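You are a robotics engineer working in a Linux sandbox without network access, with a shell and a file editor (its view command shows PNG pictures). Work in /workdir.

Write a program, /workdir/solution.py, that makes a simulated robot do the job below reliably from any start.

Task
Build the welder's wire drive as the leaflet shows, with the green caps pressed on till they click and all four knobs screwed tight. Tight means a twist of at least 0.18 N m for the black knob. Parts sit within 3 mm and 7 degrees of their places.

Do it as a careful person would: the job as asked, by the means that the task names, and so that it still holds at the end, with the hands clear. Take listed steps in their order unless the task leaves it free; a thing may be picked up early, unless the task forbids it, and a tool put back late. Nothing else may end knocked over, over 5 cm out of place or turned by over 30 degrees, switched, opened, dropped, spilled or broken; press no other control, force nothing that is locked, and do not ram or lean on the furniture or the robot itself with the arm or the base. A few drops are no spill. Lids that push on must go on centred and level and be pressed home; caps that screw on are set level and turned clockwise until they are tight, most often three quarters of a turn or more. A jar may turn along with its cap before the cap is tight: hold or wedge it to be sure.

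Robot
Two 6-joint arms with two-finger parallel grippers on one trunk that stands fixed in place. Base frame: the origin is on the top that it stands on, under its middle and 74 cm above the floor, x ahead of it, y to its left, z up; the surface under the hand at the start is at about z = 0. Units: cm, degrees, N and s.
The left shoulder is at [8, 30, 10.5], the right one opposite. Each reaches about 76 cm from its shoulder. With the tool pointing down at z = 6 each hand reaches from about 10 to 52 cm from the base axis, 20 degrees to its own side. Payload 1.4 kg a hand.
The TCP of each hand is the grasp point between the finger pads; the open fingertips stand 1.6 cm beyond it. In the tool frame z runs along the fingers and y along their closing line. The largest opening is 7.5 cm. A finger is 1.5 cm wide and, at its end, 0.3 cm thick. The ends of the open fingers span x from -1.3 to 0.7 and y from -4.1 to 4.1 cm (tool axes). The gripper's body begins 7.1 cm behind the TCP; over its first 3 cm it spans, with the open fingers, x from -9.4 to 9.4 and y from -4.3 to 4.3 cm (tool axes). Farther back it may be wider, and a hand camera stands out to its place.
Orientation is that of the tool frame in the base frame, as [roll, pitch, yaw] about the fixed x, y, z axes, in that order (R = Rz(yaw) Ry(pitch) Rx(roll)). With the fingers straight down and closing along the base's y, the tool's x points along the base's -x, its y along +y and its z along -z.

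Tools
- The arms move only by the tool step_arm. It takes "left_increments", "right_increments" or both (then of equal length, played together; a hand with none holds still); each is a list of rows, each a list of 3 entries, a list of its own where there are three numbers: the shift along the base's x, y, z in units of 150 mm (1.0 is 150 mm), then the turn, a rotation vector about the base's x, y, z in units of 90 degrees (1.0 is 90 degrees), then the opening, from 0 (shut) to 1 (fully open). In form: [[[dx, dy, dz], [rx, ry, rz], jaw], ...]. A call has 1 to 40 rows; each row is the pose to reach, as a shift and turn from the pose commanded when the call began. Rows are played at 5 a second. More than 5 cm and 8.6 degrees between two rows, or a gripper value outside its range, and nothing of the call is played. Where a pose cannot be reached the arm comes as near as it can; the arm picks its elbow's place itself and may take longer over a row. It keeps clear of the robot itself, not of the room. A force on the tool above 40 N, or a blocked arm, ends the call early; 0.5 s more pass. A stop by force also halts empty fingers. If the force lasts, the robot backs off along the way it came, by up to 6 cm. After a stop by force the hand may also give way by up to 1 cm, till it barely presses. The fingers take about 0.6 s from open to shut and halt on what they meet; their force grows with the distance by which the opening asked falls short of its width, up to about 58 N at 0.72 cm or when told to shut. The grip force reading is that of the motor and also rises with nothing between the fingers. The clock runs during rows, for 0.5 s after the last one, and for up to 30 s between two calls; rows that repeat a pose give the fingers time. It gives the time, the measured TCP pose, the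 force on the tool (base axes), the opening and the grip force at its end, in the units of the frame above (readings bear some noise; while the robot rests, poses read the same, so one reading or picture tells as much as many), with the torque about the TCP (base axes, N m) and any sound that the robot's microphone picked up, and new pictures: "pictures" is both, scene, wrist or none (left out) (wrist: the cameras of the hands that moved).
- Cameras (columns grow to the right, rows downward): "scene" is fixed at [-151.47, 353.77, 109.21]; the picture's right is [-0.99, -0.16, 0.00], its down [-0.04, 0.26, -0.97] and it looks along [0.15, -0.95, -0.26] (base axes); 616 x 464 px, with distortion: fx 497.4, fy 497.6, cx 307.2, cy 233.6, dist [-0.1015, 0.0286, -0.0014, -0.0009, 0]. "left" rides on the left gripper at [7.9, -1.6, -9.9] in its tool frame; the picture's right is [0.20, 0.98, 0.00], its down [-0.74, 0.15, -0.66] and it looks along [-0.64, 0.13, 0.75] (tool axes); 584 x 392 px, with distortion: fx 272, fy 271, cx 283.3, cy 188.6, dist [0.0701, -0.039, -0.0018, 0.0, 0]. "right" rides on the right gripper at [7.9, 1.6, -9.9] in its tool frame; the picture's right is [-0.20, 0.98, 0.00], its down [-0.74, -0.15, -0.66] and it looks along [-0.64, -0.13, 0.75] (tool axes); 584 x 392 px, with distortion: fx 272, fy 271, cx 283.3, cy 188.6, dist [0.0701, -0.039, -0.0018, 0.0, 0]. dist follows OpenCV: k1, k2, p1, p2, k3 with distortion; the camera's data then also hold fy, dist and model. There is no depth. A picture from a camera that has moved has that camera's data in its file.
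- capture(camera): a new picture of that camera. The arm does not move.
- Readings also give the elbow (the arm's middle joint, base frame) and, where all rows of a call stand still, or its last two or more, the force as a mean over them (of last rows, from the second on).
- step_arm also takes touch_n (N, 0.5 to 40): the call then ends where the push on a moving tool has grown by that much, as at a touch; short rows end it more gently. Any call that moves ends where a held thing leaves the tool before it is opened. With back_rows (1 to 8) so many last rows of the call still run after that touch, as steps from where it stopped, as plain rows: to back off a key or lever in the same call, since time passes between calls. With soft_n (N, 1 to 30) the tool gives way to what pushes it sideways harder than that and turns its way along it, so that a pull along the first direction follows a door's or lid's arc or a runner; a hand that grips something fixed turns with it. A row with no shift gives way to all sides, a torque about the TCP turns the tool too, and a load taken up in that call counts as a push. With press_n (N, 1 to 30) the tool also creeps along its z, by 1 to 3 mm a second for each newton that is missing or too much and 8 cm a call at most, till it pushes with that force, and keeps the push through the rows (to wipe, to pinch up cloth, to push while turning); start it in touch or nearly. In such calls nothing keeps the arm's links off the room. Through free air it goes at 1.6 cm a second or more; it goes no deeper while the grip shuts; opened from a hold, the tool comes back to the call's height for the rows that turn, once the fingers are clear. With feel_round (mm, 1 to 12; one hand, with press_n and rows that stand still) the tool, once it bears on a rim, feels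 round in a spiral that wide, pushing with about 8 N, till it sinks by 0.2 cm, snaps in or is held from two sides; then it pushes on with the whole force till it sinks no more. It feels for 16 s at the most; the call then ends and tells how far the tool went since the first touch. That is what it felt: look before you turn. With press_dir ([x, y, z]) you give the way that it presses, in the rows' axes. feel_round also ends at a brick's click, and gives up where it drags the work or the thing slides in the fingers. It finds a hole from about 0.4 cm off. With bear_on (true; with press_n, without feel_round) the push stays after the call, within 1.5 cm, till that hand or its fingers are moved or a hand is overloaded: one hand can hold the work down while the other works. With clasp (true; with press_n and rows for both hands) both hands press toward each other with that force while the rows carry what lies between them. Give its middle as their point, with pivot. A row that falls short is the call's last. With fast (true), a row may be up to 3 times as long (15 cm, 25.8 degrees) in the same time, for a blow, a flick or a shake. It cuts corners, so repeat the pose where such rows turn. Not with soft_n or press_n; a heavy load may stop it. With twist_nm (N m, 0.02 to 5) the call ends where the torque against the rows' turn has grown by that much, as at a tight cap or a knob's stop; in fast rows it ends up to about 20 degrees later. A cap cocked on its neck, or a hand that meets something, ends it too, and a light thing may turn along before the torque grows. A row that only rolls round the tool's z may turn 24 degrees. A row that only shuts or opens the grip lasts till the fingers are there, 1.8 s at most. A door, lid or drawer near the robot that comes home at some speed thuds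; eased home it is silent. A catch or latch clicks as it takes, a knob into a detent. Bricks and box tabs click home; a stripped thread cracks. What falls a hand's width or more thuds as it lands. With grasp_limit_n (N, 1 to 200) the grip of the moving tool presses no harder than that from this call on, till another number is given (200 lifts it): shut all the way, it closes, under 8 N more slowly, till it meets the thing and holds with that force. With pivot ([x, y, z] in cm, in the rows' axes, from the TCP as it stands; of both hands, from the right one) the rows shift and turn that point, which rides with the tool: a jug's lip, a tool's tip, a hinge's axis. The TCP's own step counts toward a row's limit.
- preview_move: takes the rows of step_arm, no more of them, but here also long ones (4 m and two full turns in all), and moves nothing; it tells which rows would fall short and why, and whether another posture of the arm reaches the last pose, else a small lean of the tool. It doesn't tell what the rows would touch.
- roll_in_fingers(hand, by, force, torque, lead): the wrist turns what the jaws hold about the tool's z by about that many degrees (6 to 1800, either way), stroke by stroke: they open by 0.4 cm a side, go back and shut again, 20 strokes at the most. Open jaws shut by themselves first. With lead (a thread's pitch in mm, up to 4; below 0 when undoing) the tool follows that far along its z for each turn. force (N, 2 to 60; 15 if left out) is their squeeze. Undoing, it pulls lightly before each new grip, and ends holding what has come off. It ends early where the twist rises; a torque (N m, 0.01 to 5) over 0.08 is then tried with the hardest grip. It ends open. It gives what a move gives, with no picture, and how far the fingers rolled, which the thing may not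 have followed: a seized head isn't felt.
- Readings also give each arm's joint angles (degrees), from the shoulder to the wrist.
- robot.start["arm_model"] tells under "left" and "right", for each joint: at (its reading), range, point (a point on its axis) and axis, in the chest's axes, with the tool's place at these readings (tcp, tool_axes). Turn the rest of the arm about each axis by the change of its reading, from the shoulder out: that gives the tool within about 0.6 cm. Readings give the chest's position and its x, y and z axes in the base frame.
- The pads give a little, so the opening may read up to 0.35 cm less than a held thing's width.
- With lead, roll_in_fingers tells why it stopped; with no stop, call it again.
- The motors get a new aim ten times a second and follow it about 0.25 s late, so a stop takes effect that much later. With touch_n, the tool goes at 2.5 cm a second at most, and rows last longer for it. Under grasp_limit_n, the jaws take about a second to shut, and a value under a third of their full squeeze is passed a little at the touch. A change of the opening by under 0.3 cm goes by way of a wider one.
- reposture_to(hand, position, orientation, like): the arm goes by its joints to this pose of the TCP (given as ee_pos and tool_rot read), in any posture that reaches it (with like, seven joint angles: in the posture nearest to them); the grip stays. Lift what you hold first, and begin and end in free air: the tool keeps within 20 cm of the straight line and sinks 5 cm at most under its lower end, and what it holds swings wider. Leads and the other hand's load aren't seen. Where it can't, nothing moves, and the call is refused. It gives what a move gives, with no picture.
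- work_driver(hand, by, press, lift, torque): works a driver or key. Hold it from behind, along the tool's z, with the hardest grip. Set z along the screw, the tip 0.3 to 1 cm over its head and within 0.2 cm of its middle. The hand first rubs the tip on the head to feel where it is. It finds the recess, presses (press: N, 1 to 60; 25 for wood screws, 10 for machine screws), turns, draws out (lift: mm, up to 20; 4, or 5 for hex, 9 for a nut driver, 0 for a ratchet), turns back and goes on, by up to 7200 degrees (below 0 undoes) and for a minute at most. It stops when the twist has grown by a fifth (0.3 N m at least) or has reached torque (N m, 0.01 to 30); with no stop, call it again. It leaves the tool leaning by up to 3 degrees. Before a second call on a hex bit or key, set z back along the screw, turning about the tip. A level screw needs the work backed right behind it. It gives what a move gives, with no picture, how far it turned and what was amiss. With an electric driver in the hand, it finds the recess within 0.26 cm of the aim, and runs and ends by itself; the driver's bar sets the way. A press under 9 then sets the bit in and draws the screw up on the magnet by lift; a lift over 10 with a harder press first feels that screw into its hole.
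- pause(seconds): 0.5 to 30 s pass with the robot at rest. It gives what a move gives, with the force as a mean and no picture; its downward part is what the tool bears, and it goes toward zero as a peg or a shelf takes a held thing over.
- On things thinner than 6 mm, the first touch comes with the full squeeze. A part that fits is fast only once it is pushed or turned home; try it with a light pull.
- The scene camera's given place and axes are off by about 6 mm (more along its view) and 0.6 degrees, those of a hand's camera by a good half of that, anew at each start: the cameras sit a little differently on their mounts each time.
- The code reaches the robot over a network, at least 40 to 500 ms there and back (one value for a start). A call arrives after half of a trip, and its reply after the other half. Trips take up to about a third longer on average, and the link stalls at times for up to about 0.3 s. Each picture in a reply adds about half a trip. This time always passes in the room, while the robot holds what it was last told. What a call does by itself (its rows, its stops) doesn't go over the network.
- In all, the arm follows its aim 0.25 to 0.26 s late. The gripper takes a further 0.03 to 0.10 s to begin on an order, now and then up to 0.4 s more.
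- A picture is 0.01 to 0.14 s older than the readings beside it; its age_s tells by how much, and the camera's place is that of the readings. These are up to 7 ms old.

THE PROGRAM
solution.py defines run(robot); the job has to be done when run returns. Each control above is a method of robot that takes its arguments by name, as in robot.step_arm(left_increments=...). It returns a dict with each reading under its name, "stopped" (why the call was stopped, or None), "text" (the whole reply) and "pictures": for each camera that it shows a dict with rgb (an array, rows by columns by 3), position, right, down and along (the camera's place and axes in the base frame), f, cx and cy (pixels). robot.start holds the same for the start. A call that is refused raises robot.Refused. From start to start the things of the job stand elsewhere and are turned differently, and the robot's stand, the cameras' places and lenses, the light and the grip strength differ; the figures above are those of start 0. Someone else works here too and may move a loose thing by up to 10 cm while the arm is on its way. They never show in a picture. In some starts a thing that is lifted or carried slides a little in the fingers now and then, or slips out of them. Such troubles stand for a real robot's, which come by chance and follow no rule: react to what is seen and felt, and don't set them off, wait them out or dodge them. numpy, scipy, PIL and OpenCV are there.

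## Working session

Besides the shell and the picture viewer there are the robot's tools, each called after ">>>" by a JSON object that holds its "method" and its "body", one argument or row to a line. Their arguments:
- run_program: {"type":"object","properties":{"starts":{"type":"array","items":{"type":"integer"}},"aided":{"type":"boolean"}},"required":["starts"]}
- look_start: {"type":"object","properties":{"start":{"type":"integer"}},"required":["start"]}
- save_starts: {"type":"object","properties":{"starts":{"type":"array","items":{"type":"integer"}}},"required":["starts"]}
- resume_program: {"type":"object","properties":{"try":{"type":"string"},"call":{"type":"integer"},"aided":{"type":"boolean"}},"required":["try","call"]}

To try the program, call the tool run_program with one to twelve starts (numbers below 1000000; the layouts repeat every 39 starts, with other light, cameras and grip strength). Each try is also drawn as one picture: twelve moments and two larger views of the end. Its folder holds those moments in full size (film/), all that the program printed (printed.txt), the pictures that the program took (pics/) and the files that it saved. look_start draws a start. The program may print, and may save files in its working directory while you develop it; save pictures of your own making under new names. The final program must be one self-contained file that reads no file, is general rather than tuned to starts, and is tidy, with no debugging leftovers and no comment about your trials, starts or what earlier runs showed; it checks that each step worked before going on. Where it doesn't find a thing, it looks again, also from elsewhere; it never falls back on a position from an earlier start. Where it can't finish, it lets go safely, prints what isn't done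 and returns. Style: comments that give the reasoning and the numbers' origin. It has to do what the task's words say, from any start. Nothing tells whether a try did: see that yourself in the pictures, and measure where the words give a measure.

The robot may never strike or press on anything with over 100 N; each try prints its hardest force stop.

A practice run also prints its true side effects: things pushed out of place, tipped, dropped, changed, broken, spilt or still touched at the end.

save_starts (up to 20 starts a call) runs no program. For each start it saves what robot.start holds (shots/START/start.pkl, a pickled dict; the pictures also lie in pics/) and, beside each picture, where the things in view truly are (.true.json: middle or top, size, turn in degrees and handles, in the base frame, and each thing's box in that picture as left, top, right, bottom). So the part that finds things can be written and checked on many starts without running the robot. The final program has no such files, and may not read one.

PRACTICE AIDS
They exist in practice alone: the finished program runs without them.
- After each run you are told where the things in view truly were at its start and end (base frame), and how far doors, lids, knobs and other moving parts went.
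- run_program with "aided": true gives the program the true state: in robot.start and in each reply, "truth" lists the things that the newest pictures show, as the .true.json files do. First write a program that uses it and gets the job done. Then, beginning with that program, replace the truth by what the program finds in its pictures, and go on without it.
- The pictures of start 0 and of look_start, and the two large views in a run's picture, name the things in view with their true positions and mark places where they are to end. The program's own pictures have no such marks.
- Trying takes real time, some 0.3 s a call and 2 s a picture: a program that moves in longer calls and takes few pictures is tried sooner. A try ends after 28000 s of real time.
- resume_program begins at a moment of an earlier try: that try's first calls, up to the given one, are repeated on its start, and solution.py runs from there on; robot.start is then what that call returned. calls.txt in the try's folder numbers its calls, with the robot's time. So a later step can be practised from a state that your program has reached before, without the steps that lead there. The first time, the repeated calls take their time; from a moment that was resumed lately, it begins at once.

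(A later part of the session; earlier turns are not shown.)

```bash
cd /workdir && cat src/l_fitter.py src/m_run.py
```

```text
# ----------------------------------------------------------------------------
# Handling the parts.
# ----------------------------------------------------------------------------
GRIP = 40  # N; at this the pads slip on a knob at about 0.4 N m, which spares its thread
KNOB_OPENING = 3.7


class Fitter(Scout):
    def route(self, part, seat):
        return Route(self.bench, self.arms, part, seat)

    @contextlib.contextmanager
    def attempt(self, tool):
        """If the work inside goes wrong, later plans shy away from this tool pose."""
        try:
            yield
        except Trouble:
            self.bench.mishaps.append(tool)
            raise

    def approach(self, part, seat, route):
        """Bring a hand over a part and look, until the part lies as the plan took it to. Gives the route and the grasp."""
        bench, kind = self.bench, part.kind
        for _ in range(4):
            if route.cost == np.inf:
                raise Trouble(f"there is no way to take the {part.kind}")
            arm, before, planned = route.arm, part.T, part.T @ route.hold
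            with self.attempt(planned):
                self.travel(arm, arm.calibration.inverse(backed(planned, HOVER)), route.opening)
                view = arm.look()
                if not part.on_body:
                    bench.notice(arm, view, anew=part)
                if part.T is before:  # glare or neighbours spoil its colour, so its edges have to do
                    match = bench.measure(arm, view, part)
                    if match.support > (0.3 if part.on_body else 0.5) and part in bench.loose:
                        part.T = match.T
                    else:
                        bench.lose(part)
                if part.T is before or part.kind != kind:
                    raise Trouble(f"the {kind} is not where it was")
            grasp = min(part.T @ likenesses(part.kind) @ route.hold, key=lambda tool: gap(tool, planned)[1])
            log('approach', part.kind, part.middle, part.rest, arm.name, f'cost {route.cost:.1f} lean {angle(grasp[:3, 2], -Z):.0f} score {part.score:.1f}', np.array(gap(grasp, planned)), route.stop is not None, true_error(self, part))
            if np.less(gap(grasp, planned), (0.9, 10)).all():
                return route, grasp
            route = self.route(part, seat)
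        raise Trouble(f"the {part.kind} looks different each time")

    def pick(self, part, route, grasp):
        arm = route.arm
        if arm.reach(backed(grasp, 1.8), 0.25):
            arm.reach(grasp, 0.13)
        reached = gap(arm.tool, grasp)[0] < 1.35 - self.bench.caution
        log('  at grasp', apply(inv(grasp), arm.tool[:3, 3]))
        if reached:
            arm.grip(0, grasp_limit_n=GRIP)
        if not reached or not -0.7 < arm.width - route.width < 0.3 or part.on_body and self.stays_down(arm):
            arm.grip(route.opening)
            arm.slide(backed(grasp, HOVER))
            raise Trouble(f"the fingers missed the {part.kind}")
        arm.held, arm.hold = part, inv(part.T) @ grasp @ pose(None, apply(inv(grasp), arm.tool[:3, 3]) * [1, 0, 1])
        self.bench.loose.remove(part)
        arm.slide(shifted(grasp, max(PLATE_HEIGHT + POST_TOP + 0.6 - part.T[2, 3], 1.5) * Z) if part.on_body
                  else shifted(backed(grasp, HOVER - 1.5), 1.5 * Z))
        self.measure_hold(arm, arm.look(), 0.2)

    def measure_hold(self, arm, view, doubt=0.08):
        """Fit the part in the fingers: as it was, and as if it had slid along the pads and turned between them."""
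        part, T = arm.held, inv(arm.hold)
        view = view.seen_from(arm.mount)
        spin = spread_of(0, 1, T[:3, :3] @ part.shape.middle)[:, 3:] @ T[:3, 2] * (7 if part.kind in ROUND else 10 * doubt)
        kept, slid = (view.fit(part.shape, T, np.c_[spread, spin], [arm.fingers(view)])
                      for spread in (spread_of((doubt, 0.04, doubt), 3 * doubt), spread_of((0.5, 0.04, 0.5), (1.5, 15, 1.5))))
        match = slid if slid.support > kept.support + 0.08 else kept  # more freedom alone gains less than that
        log('  hold', f'w {arm.width:.2f} sup {kept.support:.2f} {slid.support:.2f}', apply(match.T, part.shape.middle) - apply(T, part.shape.middle), rotvec(match.T @ inv(T)))
        SPY.note('hold', dict(n=SPY.n, kind=part.kind, T0=T, T=match.T, mount=arm.mount, w=arm.width, h=arm.name, sup=match.support))
        if match.support < 0.2 or arm.width < 0.5:
            raise Trouble(f"the {part.kind} is not in the fingers as it should be")
        arm.hold, part.T = inv(match.T), arm.tool @ match.T

    def let_go(self, arm, away, extra=0.8):
        part, tool = arm.held, arm.tool
        part.T, arm.held = tool @ inv(arm.hold), None
        self.bench.loose.append(part)
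        arm.slide(shifted(tool, -0.1 * Z))  # or the hand would spring to its command as it opens
        arm.grip(arm.width + extra)
        for _ in range(3):
            if arm.slide(shifted(tool, away), 0.8) and gap(arm.tool, shifted(tool, away))[0] < 0.8:
                break
        arm.follow([arm.raised(arm.aim, 2)])

    def set_down(self, arm, drop, slack=1.0):
        """Set the held part down on the table, with the tool within `slack` of this pose."""
        with self.attempt(drop):
            self.travel(arm, arm.calibration.inverse(shifted(drop, 3 * Z)))
            with contextlib.suppress(Trouble):
                self.measure_hold(arm, arm.look())
            corners = apply(drop @ inv(arm.hold), arm.held.shape.corners)
            drop = shifted(drop, (self.bench.floor.height(corners.mean(0)) - corners[:, 2].min()) * Z)
            arm.reach(shifted(drop, Z), 0.3)
            arm.slide(shifted(drop, -0.3 * Z), 0.4)
            log('  set down', (arm.tool @ inv(arm.hold))[:3, 3], arm.tool[:3, 3] - drop[:3, 3], arm.reading('wrist_force'))
            if gap(arm.tool, drop)[0] > slack:
                arm.slide(shifted(drop, 4 * Z))
                raise Trouble(f"the {arm.held.kind} does not get down to the table")
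        self.let_go(arm, -3 * drop[:3, 2], 1.5)

    def put_away(self, arm):
        """Get a part that cannot be put in as it is held back onto the table; at worst askew, with the fingers straight down."""
        part, options = arm.held, []
        for T, rest in zip(*places(self.bench, [arm], part)):
            for hold, drawback in (arm.hold, HOP * bool(rest)), (pose(DOWN, 3.5 * Z), 5 * HOP):
                cost, drop, _ = stance(self.bench, arm, part, T, hold, arm.width, 3)
                options.append((cost + drawback, drop))
        for cost, drop in sorted(options, key=lambda option: option[0])[:8]:
            if arm.held and arm.width > 0.5 and cost < np.inf:
                with contextlib.suppress(Trouble):
                    self.set_down(arm, drop, 2.5)  # it may have slid down in the fingers

    def watch_body(self, arm, view):
        """Find the body in a picture. It stands loose, so a misfit beyond the arm's errors means that it has been moved."""
        bench = self.bench
        borne = [part for part in bench.built + bench.loose if part.on_body]

        def fit(T, spread):
            blockers = [(part.shape, T @ inv(bench.body) @ part.T, 0.1) for part in borne]
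            return view.fit(BODY, T, spread, blockers + arm.blockers(view))

        match = fit(bench.body, spread_of(0.2, 0.5, bench.body[:3, 3] - view.eye))
        if match.support < 0.36:  # a right fit finds half of the edges, a wrong one a sixth
            wide = spread_of((1.3, 1.3, 0.1), (0.3, 0.3, 7))
            guesses = [fit(shifted(bench.body, offset), wide) for offset in box(range(-9, 10, 3), range(-9, 10, 3), [0])]
            match = fit(max(guesses + [match], key=lambda guess: (guess.support - 0.2) * guess.length).T, wide / 3)
        log('  body', f'sup {match.support:.2f}', match.T[:3, 3] - bench.body[:3, 3], rotvec(match.T @ inv(bench.body)))
        if match.support < 0.3:
            raise Trouble("the body does not show as it should")
        if gap(match.T, bench.body)[0] > 0.8 or abs(rotvec(match.T @ inv(bench.body))[2]) > 1.2:
            log('BODY MOVED')
            move = pose(rot(Z, heading(match.T[:3, 0])), [*match.T[:2, 3], PLATE_HEIGHT]) @ inv(bench.body)
            bench.body = move @ bench.body
            for part in borne:
                part.T = move @ part.T
        self.learn(arm, view, match)

    def sight(self, arm, seat):
        """Take a picture over the body. Gives the view and the seat's pose as this arm has to aim for it."""
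        bench, view = self.bench, arm.look()
        if arm.held:
            self.measure_hold(arm, view)
        self.watch_body(arm, view)
        if arm.held:
            arm.held.T = view.camera @ inv(arm.hold @ arm.mount)
            log('  part', apply(inv(seat.pose(bench.body)), arm.held.T[:3, 3]), f'tilt {angle(arm.held.T[:3, 2], Z):.1f}', true_error(self, arm.held))
        if seat.on:
            carrier = seat.on.part
            spread = spread_of((0.02, 0.02, 0.01), (0.1, 0.1, 1.5), carrier.middle - carrier.T[:3, 3])
            found = view.fit(carrier.shape, carrier.T, spread, bench.blockers(arm, view, carrier))
            log('  carrier', f'sup {found.support:.2f} len {found.length:.0f}', apply(inv(seat.on.pose(bench.body)) @ found.T, 5.5 * X) - 5.5 * X)
            carrier.T = found.T
        SPY.note('sight', dict(n=SPY.n, camera=view.camera, mount=arm.mount, w=arm.width, h=arm.name, body=bench.body, seat=(seat.kind, seat.pose(bench.body)), held=arm.held and arm.held.T, built=[(p.kind, p.T) for p in bench.built]))
        return view, arm.tool @ arm.mount @ inv(view.camera) @ seat.pose(bench.body)

    def lower(self, arm, tool, seat):
        """Lower the held part until the tool has this pose. Where it bears on a rim before that, rub it in."""
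        def height():
            return arm.tool[2, 3] - tool[2, 3]

        arm.reach(shifted(tool, (seat.entry + 0.4) * Z), 0.07)
        log('  above', arm.tool[:3, 3] - tool[:3, 3])
        # Once on its pin, a pressure roller is drawn back, or it might come to sit on the steel roller's rim.
        wanted, rubs, aside = height(), 0, 0.35 * self.bench.body[:3, 0] * (seat.kind == "roller")
        while wanted > 0:
            if aside.any() and height() < seat.entry - 0.4:
                arm.shift(aside)
                aside = 0 * aside
            step = 1.2 if wanted > 1.0 else wanted + 0.4
            arm.shift(-step * Z)
            wanted -= step
            log('  down', f'{wanted:.2f}', arm.tool[:3, 3] - tool[:3, 3], arm.reading('wrist_force'))
            if height() > max(wanted + 0.55, 0.28):
                rubs += 1
                if rubs > 3 or not arm.rub():
                    return False
                log('  felt', arm.tool[:3, 3] - tool[:3, 3], arm.reading('wrist_force'), rotvec(arm.tool @ inv(tool)))
                wanted = max(height(), 0.01)
                arm.slide(pose(tool[:3, :3], arm.tool[:3, 3]))
        return True

    def stays_down(self, arm):
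        """Whether the held part stands a pull of about 4 N, as a knob does once its thread has caught. 7 N would tip the body."""
        start = arm.tool
        arm.slide(shifted(start, 0.9 * Z), 0.3, rest=2)
        risen = arm.tool[2, 3] - start[2, 3]
        log('  pull', f'{risen:.2f}', arm.reading('wrist_force'))
        arm.slide(shifted(start, -0.3 * Z), 0.4)
        return risen < 0.4

    def fit_in(self, arm, seat):
        """Take the held part to its seat, put it in, and look whether it sits right."""
        bench, part, lift, clicks = self.bench, arm.held, seat.entry + LIFT, self.link.clicks
        cost, tool, _ = stance(bench, arm, part, shifted(seat.pose(bench.body), 0.3 * Z), arm.hold, arm.width, lift - 0.4, fussy=True)
        if cost == np.inf:
            bench.mishaps.append(seat.pose(bench.body) @ arm.hold)
            raise Trouble(f"the {part.kind} cannot be put in as it is held")
        log('fit_in', f'cost {cost:.1f} lean {angle(tool[:3, 2], -Z):.0f}', arm.calibration.inverse(tool).round())
        with self.attempt(tool):
            self.travel(arm, arm.calibration.inverse(shifted(tool, (lift - 0.3) * Z)))
            for _ in range(3):
                tool = nearest(part.kind, self.sight(arm, seat)[1], arm.tool @ inv(arm.hold)) @ arm.hold
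                self.lower(arm, tool, seat)
                if self.link.clicks > clicks:
                    break
                view, _ = self.sight(arm, seat)
                if view.across(part.T[:3, 3], seat.pose(bench.body)[:3, 3]) < 0.25 and gap(part.T, seat.pose(bench.body))[0] < 0.5:
                    break
                if seat.kind == "knob" and self.stays_down(arm):
                    break
                arm.reach(shifted(tool, lift * Z), 0.3)
            else:
                raise Trouble(f"the {part.kind} does not go in")
            self.let_go(arm, min(lift, 2.5) * Z)
            if self.link.clicks <= clicks:  # a cap that has clicked is home, and would now lift its arm along
                self.check(arm, part, seat)
        bench.loose.remove(part)
        bench.built.append(part)
        seat.part, seat.done = part, seat.kind not in ("cap", "knob")

    def check(self, arm, part, seat):
        """Look whether a part sits in its seat."""
        view, _ = self.sight(arm, seat)
        goal = part.T = nearest(part.kind, seat.pose(self.bench.body), part.T)
        match = self.bench.measure(arm, view, part, shift=0.15, turn=5)
        off = view.across(apply(match.T, part.shape.middle), part.middle)
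        turn = gap(match.T, nearest(part.kind, goal, match.T))[1]
        log('  RESULT', part.kind, f'sup {match.support:.2f} off {off:.2f} turn {turn:.1f}', true_error(self, part))
        if match.support < 0.2 or off > (0.45 if seat.on else 0.25) or turn > 7:  # a pressure arm swings a little unseen
            part.T = match.T
            raise Trouble(f"the {part.kind} does not sit right")

    def press_home(self, seat):
        """Push on a cap with shut fingers until it clicks. The arm gives way by a cm for each 6 N, so this ends near 25 N."""
        cap, clicks, options = seat.part, self.link.clicks, []
        for arm, pitch in itertools.product(self.arms, range(-21, 22, 7)):
            # Of leaning fingers, the lower corner goes on the cap's middle.
            hold = pose(rot(Y, pitch) @ DOWN, cap.shape.corners.max(0) * Z) @ pose(None, (np.clip(pitch / 30, -0.45, 0.45), 0, -TIP))
            options.append((*stance(self.bench, arm, cap, cap.T, hold, 0, 1.5, fussy=True)[:2], arm))
        cost, tool, arm = min(options, key=lambda option: option[0])
        if cost == np.inf:
            raise Trouble("no hand can press the cap")
        with self.attempt(tool):
            self.travel(arm, arm.calibration.inverse(shifted(tool, 1.5 * Z)), 0.1)
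        tool = shifted(tool, self.sight(arm, seat)[1][:3, 3] - cap.T[:3, 3])
        arm.reach(shifted(tool, 0.5 * Z))
        for _ in range(5):
            if self.link.clicks > clicks or not arm.shift(-Z):
                break
            log('  press', arm.tool[:3, 3] - tool[:3, 3], arm.reading('wrist_force'))
        arm.shift(-0.5 * Z)
        arm.slide(shifted(tool, 1.5 * Z))
        arm.follow([arm.raised(arm.aim, 2)], 3)
        self.check(arm, cap, seat)

    def tighten(self, seat):
        """Screw a knob down, stroke by stroke, until it stands a twist of about 0.3 N m."""
        def twist():
            """The hand's roll trails its command by a degree for each 0.13 N m, friction included."""
            return 0.13 * rotvec(arm.model.forward(arm.joints) @ inv(arm.model.forward(arm.aim)))[2]

        def nudge(turn):
            arm.slide(turned(tools[0], rot(Z, -turn), tools[0][:3, 3]))
            log('    twist', f'{twist() - idle:.2f}', arm.reading('torque')[2], arm.reading('finger_force'))
            return twist()

        arm, tools = stroke(self.bench, self.arms, seat.part, KNOB_OPENING)
        log('tighten', arm.name, 8 * len(tools), f'lean {angle(tools[0][:3, 2], -Z):.0f}')
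        self.travel(arm, arm.raised(arm.calibration.inverse(tools[0]), 2.8), KNOB_OPENING)
        self.sight(arm, seat)
        # A command 0.5 cm too low pushes with 3 N, so that the thread bites.
        back, forth = arm.calibration.inverse(tools), arm.calibration.inverse(shifted(tools, -0.5 * Z))
        arm.follow([back[0]])
        arm.reach(tools[0])
        stiff, idle = 0, 0.09  # how many grips in a row have met resistance, and the twist that open fingers show
        for _ in range(6 + 8 * 45 // len(tools)):  # the thread has six turns, and a turn has 45 rows
            idle = np.mean([nudge(turn) for turn in (3, 5, 7)]) if stiff else idle
            arm.grip(0, grasp_limit_n=1.5 * GRIP if stiff or seat.turns > 7 else GRIP)
            if abs(arm.width - 2.6) > 0.4:
                break
            if stiff:
                greatest = 0
                for turn in np.arange(10.5, 29, 3.5):  # no such step can add more than 0.2 N m
                    greatest = greatest if greatest > 0.29 else max(greatest, nudge(turn) - idle)
                seat.done = greatest > (0.29 if stiff < 3 else 0.22)  # a weak grip may slip before the higher mark
                stiff = (stiff + 1) * (greatest > 0.15)
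            else:
                stiff = not arm.play(forth, twist_nm=0.27) or twist() > idle + 0.09
            end = np.argmin(abs(back[:, 5] - arm.joints[5]))
            seat.turns += end / 45
            log('   stroke', f'{seat.turns:.2f} lag {twist():.2f}', arm.tool[:3, 3] - tools[end][:3, 3], arm.reading('wrist_force'), arm.reading('torque')[2])
            arm.slide(arm.tool)
            arm.grip(KNOB_OPENING)
            if seat.done and seat.turns > 3:
                break
            if seat.done:  # stuck this early it is cocked, so it is turned back for a new start
                log('COCKED')
                arm.play(back[end:])
                arm.grip(0)
                seat.done, seat.turns, stiff, end = False, 0, 0, -1
            arm.play(back[end::-1])
        arm.grip(KNOB_OPENING)
        arm.follow([arm.raised(arm.aim, 4)])
        if not seat.done:
            raise Trouble("the knob does not get tight")
        seat.part.T = shifted(seat.part.T, (THREAD_END - THREAD_START) * Z)


# ----------------------------------------------------------------------------
# The job.
# ----------------------------------------------------------------------------
SETBACKS = (Trouble, ValueError, IndexError, cv2.error)  # an odd picture can leave a fit with nothing to work on


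class Job(Fitter):
    def __init__(self, robot):
        super().__init__(robot)
        self.seats, self.searches, self.setback = leaflet(), 0, None

    def fetchable(self, kind):
        """The loose parts of a kind, searched for if none is known. One that lies on the body has to come off first."""
        for n in range(40):
            parts = [part for part in self.bench.loose if part.kind == kind]
            if parts:
                return [part for part in parts if part.on_body] or parts
            log('search', kind)
            self.searches += 1
            if n % 8 == 5:
                plate = apply(self.bench.body, box(range(-6, 7, 3), range(-9, 10, 3), [1]))
                self.look_at(plate, np.ones(len(plate)), (20, 30))
            else:
                self.search(kind, (18, 30) if n % 2 else (24, 40))
        raise Trouble(f"no {kind} can be found")

    def first_move(self, route, part, seat):
        """The same route, part and seat; or, where that is worth it, those that first put it or a neighbour in a better place."""
        loose, fetching = self.bench.loose, self.route(part, None)
        options = [(route.cost, route, part, seat), (fetching.cost + 10 * HOP, fetching, part, None)]
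        for other in [other for other in loose if other is not part and norm(other.middle - part.middle) < 15]:
            loose.remove(other)
            cost = self.route(part, seat).cost + HOP
            loose.append(other)
            if cost < route.cost:
                clearing = self.route(other, None)
                options.append((cost + clearing.cost + HOP * other.failures, clearing, other, None))
        return min(options, key=lambda option: option[0])[1:]

    def advance(self, parts, seats):
        """Bring one of these parts to one of these seats, or a stop nearer to it, or clear the way to it."""
        options = [(self.route(part, seat), part, seat) for part in parts for seat in seats]
        route, part, seat = min(options, key=lambda option: option[0].cost + HOP * option[1].failures)
        if route.cost > 6 * HOP:
            route, part, seat = self.first_move(route, part, seat)
        try:
            if route.cost == np.inf:
                self.bench.caution = max(self.bench.caution - 0.15, 0.7)
                around = part.middle + np.vstack([circle(radius, 0) for radius in (0, 4, 8)])
                self.look_at(around, np.ones(len(around)), (18, 34))
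            route, grasp = self.approach(part, seat, route)
            with self.attempt(grasp):
                self.pick(part, route, grasp)
        except Trouble:
            part.failures += 1
            if part.failures % 3 == 0:  # it may never have been there; if it is, a search finds it again
                self.bench.lose(part)
            raise
        self.bench.caution = 1.0
        if route.stop is not None:
            self.set_down(route.arm, route.drop)
        elif seat:
            self.fit_in(route.arm, seat)
        else:
            self.put_away(route.arm)

    def empty_hands(self):
        """Put down what a hand still holds. If it has slipped out, the search for it begins below the hand."""
        for arm in self.arms:
            if arm.held:
                arm.grip(0)
            if arm.held and arm.width > 0.5:
                self.put_away(arm)
            if arm.held and arm.width > 0.5:
                raise Trouble(f"the {arm.held.kind} cannot be put down")
            if arm.held:
                arm.held.T = arm.tool @ inv(arm.hold)
                log('LOST', arm.held.kind, arm.held.middle)
                self.bench.lose(arm.held)
                self.bench.flat.discard(arm.held.kind)
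                arm.held = None

    def open_seats(self):
        """The open seats of the leaflet's first unfinished step. A pop does not tell which cap came off, so it opens all."""
        caps = [seat for seat in self.seats if seat.kind == "cap" and seat.part]
        for seat in caps:
            seat.done = self.link.clicks >= len(caps)
        seats = [seat for seat in self.seats if not seat.done]
        return [seat for seat in seats if seat.kind == seats[0].kind]

    def work_on(self, seats):
        """Fasten a part that sits in one of these seats, or else bring one nearer."""
        self.empty_hands()
        kind, filled = seats[0].kind, [seat for seat in seats if seat.part]
        if filled:
            seat = min(filled, key=lambda seat: (seat.fastenings, -self.bench.built.index(seat.part)))
            seat.fastenings += 1
            (self.press_home if kind == "cap" else self.tighten)(seat)
        else:
            self.advance(self.fetchable(kind), seats)

    def build(self):
        if self.bench.body is None:
            self.get_bearings()
        log('SURVEY', [a.name for a in self.arms], self.missing(), len(self.bench.loose), SPY.npic)
        tries = {kind: 10 + 10 * count for kind, count in KIT.items()}
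        while seats := self.open_seats():
            save_state(self)
            kind = seats[0].kind
            tries[kind] -= 1
            if tries[kind] < 0 or self.searches > 150:
                raise Trouble(f"the {kind} gives too much trouble")
            try:
                self.work_on(seats)
            except SETBACKS as trouble:
                log('TROUBLE', trouble if isinstance(trouble, Trouble) else traceback.format_exc())
                self.setback = trouble

    def withdraw(self):
        with contextlib.suppress(*SETBACKS):
            self.empty_hands()
        for arm in self.bench.arms * 2:
            with contextlib.suppress(*SETBACKS):
                if abs(arm.joints - PARK).max() > 5:
                    self.travel(arm, PARK)


def run(robot):
    job = Job(robot)
    try:
        job.build()
    except SETBACKS as trouble:
        print(f"Giving up, since {trouble}. The last setback: {job.setback}.")
    job.withdraw()
    undone = [seat.kind for seat in job.seats if not seat.done]
    print(f"Not built in or not fastened: {', '.join(undone)}." if undone else "The wire drive is built.")
```

```bash
cd /workdir && cat src/i_grasps.py src/j_job.py src/k_seats.py
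```

```text
# ----------------------------------------------------------------------------
# Planning: how to hold a part, and by way of which places on the table it gets to its seat.
# ----------------------------------------------------------------------------
HOVER = 4.5  # the hand waits this far behind a grasp, where its camera sees the whole part
LIFT = 1.2  # a part waits this far above its post or frame
HOP = 2.0  # the cost of picking a part up once more; all other costs are weighed against this


def backed(tool, distance):
    return shifted(tool, -distance * tool[..., :3, 2])


class Holds:
    """All holds in which only the pads touch a kind of part. Each is the tool's pose in the part's frame."""

    def __init__(self, kind):
        found = []
        for point, line, width, (x, depth), risk in PINCHES[kind] + [(*pinch, (0, 0.35), 3) for pinch in MAKESHIFTS.get(kind, [])]:
            balls = np.vstack([hand_balls(width + extra) for extra in (0.3, 1.5)])
            for y, pitch in itertools.product([line, -line][:1 + (len(likenesses(kind)) == 1)], np.arange(0, 360, 7.5)):
                z = rot(y, pitch) @ (np.cross(y, X) if y[2] else -Z)
                hold = pose(np.c_[np.cross(y, z), y, z], point) @ pose(None, (-x, 0, depth - TIP))
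                if (SHAPES[kind].distance(apply(hold, balls[:, :3])) > balls[:, 3]).all():
                    found.append((hold, width, risk, balls))
        self.poses, self.widths, self.risks, balls = map(np.array, zip(*found))
        self.grasps = likenesses(kind)[:, None] @ self.poses
        ups = (rests(kind)[:, None, None] @ self.grasps)[..., 2, :]
        heights = np.einsum("rlhi,hbi->rlhb", ups[..., :3], balls[..., :3]) + ups[..., 3:]
        self.above_table = (heights > 1.3 * balls[..., 3]).all(-1)
        # A part let go with a tilt of up to 15 degrees falls into its rest, so one hold can stand in for its neighbours.
        y, z = self.poses[:, :3, 1], self.poses[:, :3, 2]
        tilts = np.degrees(np.arccos(np.clip(z @ z.T, -1, 1)))
        self.swaps = np.where((y @ y.T > 0.99) & (self.risks == self.risks[:, None]) & (tilts < 16), (tilts / 9) ** 2, np.inf)


holds = functools.lru_cache(maxsize=None)(Holds)


def tightness(slack):
    """The cost of having only this share of the room that is wanted."""
    return np.where(slack > 0.1, np.maximum(1.6 / (abs(slack) + 0.1) - 0.5, 0), np.inf)


def strain(arm, tools, lift, fussy=False):
    """The cost of tool poses for their lean, their reach and the nearness of joint limits, on the way there too."""
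    postures = arm.calibration.inverse(np.array([tools, shifted(tools, lift * Z), backed(tools, HOVER * (not fussy))]), rough=True)
    lean = np.degrees(np.arccos(np.clip(-tools[..., 2, 2], -1, 1))) / 47  # a little beyond this the camera grazes the table
    far = np.maximum(np.linalg.norm(tools[..., :2, 3] - arm.base[:2], axis=-1) - 35, 0) / 25
    stretch = np.maximum(STRETCHED - postures[..., 2].min(0), 0) / 9
    return tightness(arm.model.margin(postures).min(0) / 11) + lean ** 8 + stretch ** 2 + (lean ** 2 + far ** 2) * (1 + 5 * fussy)


def crowding(bench, arm, tools, opening, part, hover=0.0):
    """The cost of tool poses for the nearness of other things and of mishaps, and whether the robot might refuse each.

    The hand's corners stand out of its balls, so coarser balls want more room.
    """
    points, radii = arm.bulk(arm.calibration.inverse(tools), round(opening, 1))
    if hover:  # on the way down the blades stay in their own track, but the rest of the hand does not
        points = np.hstack([points] + [points[:, radii > 1.3] - way * tools[:, None, :3, 2] for way in (hover / 2, hover)])
        radii = np.r_[radii, np.tile(radii[radii > 1.3], 2)]
    room = bench.clearance(points, part, reach=7) - bench.caution * (radii + np.minimum(0.3 * radii, 0.35))
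    own = np.min([own_room(bench, arm, arm.calibration.inverse(backed(tools, way)), round(opening)) for way in {0, hover}], 0)
    sunk = np.maximum((1.3 * radii - bench.floor.above_ground(points, margin=0.5)) * (1 + radii), 0).max(1)
    shy = sum(5 * np.exp(-np.sum(((tools - tool) * [1.6, 1.6, 1.6, 0.3]) ** 2, (1, 2))) for tool in bench.mishaps)
    return (tightness((room / np.minimum(0.2 + 0.25 * radii, 0.7)).min(1)) + tightness(np.maximum(own - 0.5, 0.13 + own / 20))
            + np.where(sunk < 0.9 / bench.caution ** 2, 7 * sunk, np.inf) + shy), own < 1.5


def stance(bench, arm, part, T, hold, width, lift, fussy=False):
    """The cost, tool pose and opening of the best way to have a part at the pose T in this hold."""
    tools, hover = T @ likenesses(part.kind) @ hold, HOVER * (not fussy)
    costs, options = strain(arm, tools, lift, fussy), []
    tools, costs = tools[costs < np.inf], costs[costs < np.inf]
    for extra, risk in ([(0.6, 0)] if fussy else [(1.5, 0), (0.8, 1.2)]) if len(tools) else []:
        crowded, doubtful = crowding(bench, arm, tools, width + extra, part, hover)
        options += zip(costs + risk + crowded, tools, itertools.repeat(width + extra), doubtful)
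    for cost, tool, opening, doubtful in sorted(options, key=lambda option: option[0]):
        if cost < np.inf and (not doubtful or arm.may_pass([backed(tool, way) for way in np.linspace(hover, 0, 5)], opening)):
            return cost, tool, opening
    return np.inf, None, None


def stroke(bench, arms, knob, opening):
    """The arm that can turn a knob farthest in one go, and its tool poses, clockwise. Far out, a slight lean helps."""
    # With the tips 3.1 cm above the plate, the pads cover the knob's lobes all its way down.
    pinch, options = apply(bench.body, apply(inv(bench.body), knob.middle) * [1, 1, 0] + 3.5 * Z), []
    for arm, lean in itertools.product(arms, (0, 2, 4, 6)):
        tools = pose(rot(unit(np.cross(pinch - arm.base, Z)), lean), pinch) @ spins(-8, -360) @ pose(DOWN, (TIP - 0.4) * Z)
        free = arm.model.margin(arm.calibration.inverse(tools)) > 3
        if free.any():
            free &= crowding(bench, arm, tools, opening - 0.4, knob)[0] < np.inf
            order = np.roll(np.arange(len(free)), -np.argmin(free))
            longest = max(np.split(order, np.flatnonzero(~free[order])), key=len)[1:]
            options.append((len(longest) * (1 - lean / 9), arm, tools[longest]))
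    merit, arm, tools = max(options, key=lambda option: option[0], default=(0, None, None))
    if merit < 2.5:
        raise Trouble("no hand can turn the knob")
    return arm, tools


def places(bench, arms, part):
    """Poses in which a part could be set down on free, even ground near each arm and between them, with their rests."""
    floor, radius = bench.floor, part.shape.radius
    even = (abs(floor.board) > radius + 1.5) & (depth_in(floor.unknown) < -radius - 2) & (CELLS[..., 0] > 10)
    cells = (CELLS + BOARD_HEIGHT * (floor.board > 0)[..., None] * Z)[::5, ::5][even[::5, ::5]]
    room = np.min([bench.clearance(cells + z * Z, part, reach=10) for z in (1, 6)], 0)
    awkward = [np.maximum(abs(np.linalg.norm(cells - arm.base, axis=1) - 30) - 5, 0) / 3 for arm in arms]
    spots = []
    for drawback in awkward + [sum(awkward)]:
        merit = np.minimum(room, 9) - drawback - 99 * (room < radius + 2)
        for _ in range(3 if len(cells) else 0):
            spots.append(np.argmax(merit))
            merit[np.linalg.norm(cells - cells[spots[-1]], axis=1) < 9] -= 20
    found = [(pose(None, cells[spot]) @ spin @ rest, n) for spot in set(spots) for n, rest in enumerate(rests(part.kind))
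             for spin in spins(360 if part.kind in ROUND and abs(rest[2, 2]) > 0.9 else 45)]
    return [np.array(column) for column in zip(*found)] if found else (np.zeros((0, 4, 4)), np.zeros(0, int))


def least_strain(arms, kind, poses, allowed, lift, fussy=False):
    """The strain of the best likeness, for each pose of a part, each arm and each hold."""
    grasps = holds(kind).grasps
    at, like, hold = np.nonzero(allowed & (np.einsum("pi,lhi->plh", poses[:, 2, :3], grasps[..., :3, 2]) < -0.48))
    costs = np.full((len(poses), len(arms), grasps.shape[1]), np.inf)
    for n, arm in enumerate(arms):
        np.minimum.at(costs[:, n], (at, hold), strain(arm, poses[at] @ grasps[like, hold], lift, fussy))
    return costs


class Route:
    """The cheapest way of a part to its seat, or with no seat just into a hand.

    Stops on the table pass it to the other hand or set it upright. The first hop is made by `arm`, which opens to
    `opening` and takes the part in `hold`, where it is `width` wide. It lets go at the pose `drop`, where the part
    then has the pose `stop`. Both are None if there is no stop.
    """

    def __init__(self, bench, arms, part, seat):
        self.bench, self.arms, self.part, self.seat, self.stances = bench, arms, part, seat, {}
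        # The measured height is less sure than that the part lies on the table or on a board.
        bottom = apply(part.T, part.shape.corners)[:, 2].min()
        level = bottom if bottom > 1.6 else BOARD_HEIGHT * (bottom > BOARD_HEIGHT / 2)
        # The nodes: the seat, where the part lies, and then the stops.
        self.poses = np.array([seat.pose(bench.body) if seat else part.T, shifted(part.T, (level - bottom) * Z)])
        self.costs, risks = least_strain(arms, part.kind, self.poses, True, 1), holds(part.kind).risks
        self.costs[0] = least_strain(arms, part.kind, self.poses[:1], risks < 3, seat.entry + LIFT, fussy=True) if seat else 0
        self.cost = self.solve()
        if seat and self.cost >= self.costs[0].min() + self.costs[1].min() + 2 * HOP + 0.5:
            poses, numbers = places(bench, arms, part)
            self.poses = np.vstack([self.poses, poses])
            self.costs = np.vstack([self.costs, least_strain(arms, part.kind, poses, holds(part.kind).above_table[numbers], 3)])
            self.cost = self.solve()

    def stance(self, node, arm, hold):
        if node == 0 and not self.seat:
            return 0, None, None
        held, lift = holds(self.part.kind), self.seat.entry + LIFT if node == 0 else 1 if node == 1 else 3
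        return stance(self.bench, self.arms[arm], self.part, self.poses[node], held.poses[hold], held.widths[hold], lift, node == 0)

    def solve(self):
        """Find the best way by strain alone, add the crowding along it, which is slow to reckon, and repeat until it stays best."""
        held = holds(self.part.kind)
        for _ in range(400):
            value = np.full(len(self.poses), np.inf)
            seating = self.costs[0] + 3 * held.risks * bool(self.seat)
            for _ in range(5):
                arriving = self.costs + value[:, None, None]
                arriving[1] = np.inf
                stopping = arriving.min(0)[:, None] + held.swaps
                leaving = self.costs + np.minimum(seating, stopping.min(2)) + held.risks + HOP
                value[1:] = leaving[1:].min((1, 2))
            if value[1] == np.inf:
                break
            way, node = [], 1
            while node and len(way) < 10:
                arm, hold = np.unravel_index(leaving[node].argmin(), leaving[node].shape)
                swap = stopping[arm, hold].argmin()
                direct = seating[arm, hold] <= stopping[arm, hold, swap]
                way += [(node, arm, hold), (0, arm, hold) if direct else (arriving[:, arm, swap].argmin(), arm, swap)]
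                node = way[-1][0]
            if all(key in self.stances for key in way):
                (_, arm, hold), (node, _, _) = way[:2]
                self.arm, self.width = self.arms[arm], held.widths[hold]
                _, tool, self.opening = self.stances[way[0]]
                self.hold = inv(self.poses[1]) @ tool
                self.stop, self.drop = (self.poses[node], self.stances[way[1]][1]) if node else (None, None)
                return value[1]
            for key in set(way) - set(self.stances):
                self.stances[key] = self.stance(*key)
                self.costs[key] = self.stances[key][0]
        return np.inf


# ----------------------------------------------------------------------------
# The robot at the bench: getting its bearings and searching.
# ----------------------------------------------------------------------------
class Scout:
    def __init__(self, robot):
        self.link = Link(robot)
        self.bench = Bench([Arm(self.link, name) for name in ("right", "left")])
        self.arms = []  # those that are calibrated
        self.chance = np.random.default_rng(0)

    def travel(self, arm, posture, opening=None):
        """Go to a posture through free air, with the other arm out of the way."""
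        for other in self.bench.arms:
            if other is not arm and abs(other.aim - PARK).max() > 5:
                other.follow(plan_way(self.bench, other, PARK, other.width))
        room = 2.5 if arm in self.arms else 4.0
        if not arm.follow(plan_way(self.bench, arm, posture, max(arm.width, opening or 0), room), opening):
            raise Trouble(f"the {arm.name} arm was stopped on its way: {self.link.reply['stopped']}")

    def locate_body(self):
        """Swing each hand over the table in front of the robot until the body shows."""
        arms = self.bench.arms
        for arm in arms:
            arm.follow([arm.aim - 20 * np.eye(6)[1], PARK], 3.5)
            arm.find_mount(arm.picture())
        for lean, swings in (15, (0, 30, 55)), (0, (42, 15, -15)), (30, (42, 15, -15)), (8, (70, 50, 25, 0, -30)):
            for arm in arms:
                for inward in swings:
                    turn = rot(Z, inward * arm.mirror)
                    T = pose(turn @ rot(Y, -lean) @ DOWN, arm.base + turn @ (20, 0, 17 + lean / 5))
                    self.travel(arm, arm.model.inverse(T), 7.5)
                    view = arm.look()
                    match = find_body(view, arm.fingers(view))
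                    if match.support > 0.38:
                        middle = view.at_height(view.project(match.T[:3, 3]), PLATE_HEIGHT)
                        self.bench.body = pose(rot(Z, heading(match.T[:3, 0])), middle)
                        self.learn(arm, view, match)
                        return arm
        raise Trouble("the drive's body is nowhere to be seen")

    def learn(self, arm, view, match):
        """The body stands still, so where it seems to be tells where the camera truly is."""
        body = self.bench.body
        view.camera = body @ inv(match.T) @ view.camera
        arm.calibration.learn(arm.joints, view.camera @ inv(arm.mount), apply(body, BODY.middle), match.information)

    def calibrate(self, arm):
        """Look at the body in postures as unlike as can be. An arm that cannot get near enough stays unused."""
        bench, sightings = self.bench, arm.calibration.sightings
        points = apply(bench.body, BODY.points[BODY.points[:, 2] > -0.2][::12]) + 0.3 * Z
        arm.opening, tried = 7.5, [PARK, arm.aim]
        for _ in range(12):
            bench.digest()
            options = viewpoints(bench, arm, points, np.ones(len(points)), (20, 42), self.chance, 3 if len(sightings) > 2 else 5)
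            if len(sightings) >= 6:
                break
            if not options:
                continue
            tried.append(max(options, key=lambda option: option[1].mean() ** 0.5 * np.mean(option[1] > 0) ** 2 * min(
                norm((option[0] - q) * [1, 1, 1, 1, 1, 0.3]) for q in tried))[0])
            try:
                self.travel(arm, tried[-1])
            except Trouble:
                continue
            view = arm.look()
            fingers = arm.fingers(view)
            match = view.fit(BODY, bench.body, spread_of(0.5, 2, bench.body[:3, 3] - view.eye), [fingers])
            if match.support < 0.42 or not sightings:
                match = find_body(view, fingers)
            if match.support > 0.38 and np.less(gap(match.T, bench.body), (15, 20)).all():
                self.learn(arm, view, match)
                if len(sightings) > 3:
                    bench.notice(arm, view)
        if len(sightings) > 3:
            self.arms.append(arm)

    def look_at(self, points, weights, distances):
        """Take the picture that shows most of these points."""
        options = []
        for arm in self.arms:
            arm.opening = 0.5  # nearly shut fingers hide the least
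            for posture, quality in viewpoints(self.bench, arm, points, weights, distances, self.chance):
                options.append((quality @ weights / (1 + abs(posture - arm.aim).max() / 400), arm, posture))
        for _, arm, posture in sorted(options, key=lambda option: -option[0])[:3]:
            try:
                self.travel(arm, posture, 0.5)
            except Trouble:
                continue
            self.bench.notice(arm, arm.look())
            return

    def search(self, kind=None, distances=(26, 42)):
        """Take a picture of where an unknown part, or one of that kind, most likely is."""
        bench, floor = self.bench, self.bench.floor
        reach = np.min([np.linalg.norm(CELLS - arm.base, axis=2) for arm in self.arms], 0)
        beside = np.linalg.norm(CELLS - bench.body[:3, 3], axis=2)
        # A part that has so far shown badly is likely a small covered patch, in the plate's shade, or taken for a look-alike.
        odd = floor.unknown & (patches(floor.unknown)[1] * CELL ** 2 < 40)
        odd |= opened(cells_round(apply(bench.body, SURROUND)) & ~floor.bare & (floor.board < 0), 2) & bool(kind)
        for part in bench.loose:
            if kind in FAMILY[part.kind][1] and (part.distance > 22 or part.kind == kind):
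                odd |= cells_round(part.middle + circle(1.5, 0))
        open_ground = floor.unknown * np.exp(-np.maximum(floor.blocked, 0) / 12) + (floor.hunch + 0.02) * (floor.blocked < 2)
        interest = (np.where(odd, 6 / (1 + floor.looked / 2) ** 3, open_ground / (1 + floor.looked) ** 3)
                    * (reach < 72) * (CELLS[..., 0] > 0) / (1 + (beside / 50) ** 12))
        interest = (interest * ~cells_round(apply(bench.body, HOUSING.solids[0])))[::3, ::3]
        wanted = interest > 0.01 * interest.max()
        self.look_at(CELLS[::3, ::3][wanted] + Z, interest[wanted], distances)

    def missing(self):
        have = [part.kind for part in self.bench.loose + self.bench.built]
        return [kind for kind, count in KIT.items() if have.count(kind) < count]

    def get_bearings(self):
        first = self.locate_body()
        for arm in sorted(self.bench.arms, key=lambda arm: arm is not first):
            if norm(arm.base - self.bench.body[:3, 3]) < 62 or arm is first:  # from farther off it could not see the body well
                self.calibrate(arm)
        if not self.arms:
            raise Trouble("no hand sees the drive's body well enough")
        for _ in range(18):
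            if not self.missing():
                break
            self.search()


# ----------------------------------------------------------------------------
# The leaflet: each part's seat on the body, in the order of its steps.
# ----------------------------------------------------------------------------
class Seat:
    """Where a part belongs: its pose on the body, or on the part of the seat `on`.

    `entry` is how far above that pose the part first meets its post or frame.
    """

    def __init__(self, kind, at, entry, turn=0.0, on=None):
        self.kind, self.T, self.entry, self.on = kind, pose(rot(Z, turn), at), entry, on
        self.part, self.done, self.fastenings, self.turns = None, False, 0, 0.0

    def pose(self, body):
        return (self.on.part.T if self.on else body) @ self.T


def leaflet():
    sides = [(side, np.array([1, side, 1])) for side in (1, -1)]
    # The stops leave an arm 2 degrees of play each way. Set back a little, it leaves room for its roller.
    arms = [Seat("arm", PIVOT_POST * flip, POST_TOP, (ARM_HEADING + 1) * side) for side, flip in sides]
    pin, pin_top = 5.5 * X, SHAPES["arm"].corners[:, 2].max()
    return [Seat("pinion", PINION_POST, PINION_POST_TOP),
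            *(Seat("gear", DRIVE_POST * flip, POST_TOP) for _, flip in sides),
            *arms,
            *(Seat("tensioner", TENSIONER_FRAME * flip, 0.46) for _, flip in sides),
            *(Seat("yellow", OUTER_FRAME * flip, 0.72, -90 * side) for side, flip in sides),
            Seat("orange", MIDDLE_FRAME, 0.72, 90),
            *(Seat("steel", DRIVE_POST * flip + 1.2 * Z, POST_TOP - 1.2) for _, flip in sides),
            *(Seat("roller", pin + 1.2 * Z, pin_top - 1.2, on=arm) for arm in arms),
            *(Seat("cap", pin + 2.5 * Z, pin_top - 2.5, on=arm) for arm in arms),
            *(Seat("knob", post * flip + THREAD_START * Z, POST_TOP - THREAD_START) for post in (DRIVE_POST, PIVOT_POST) for _, flip in sides)]
```

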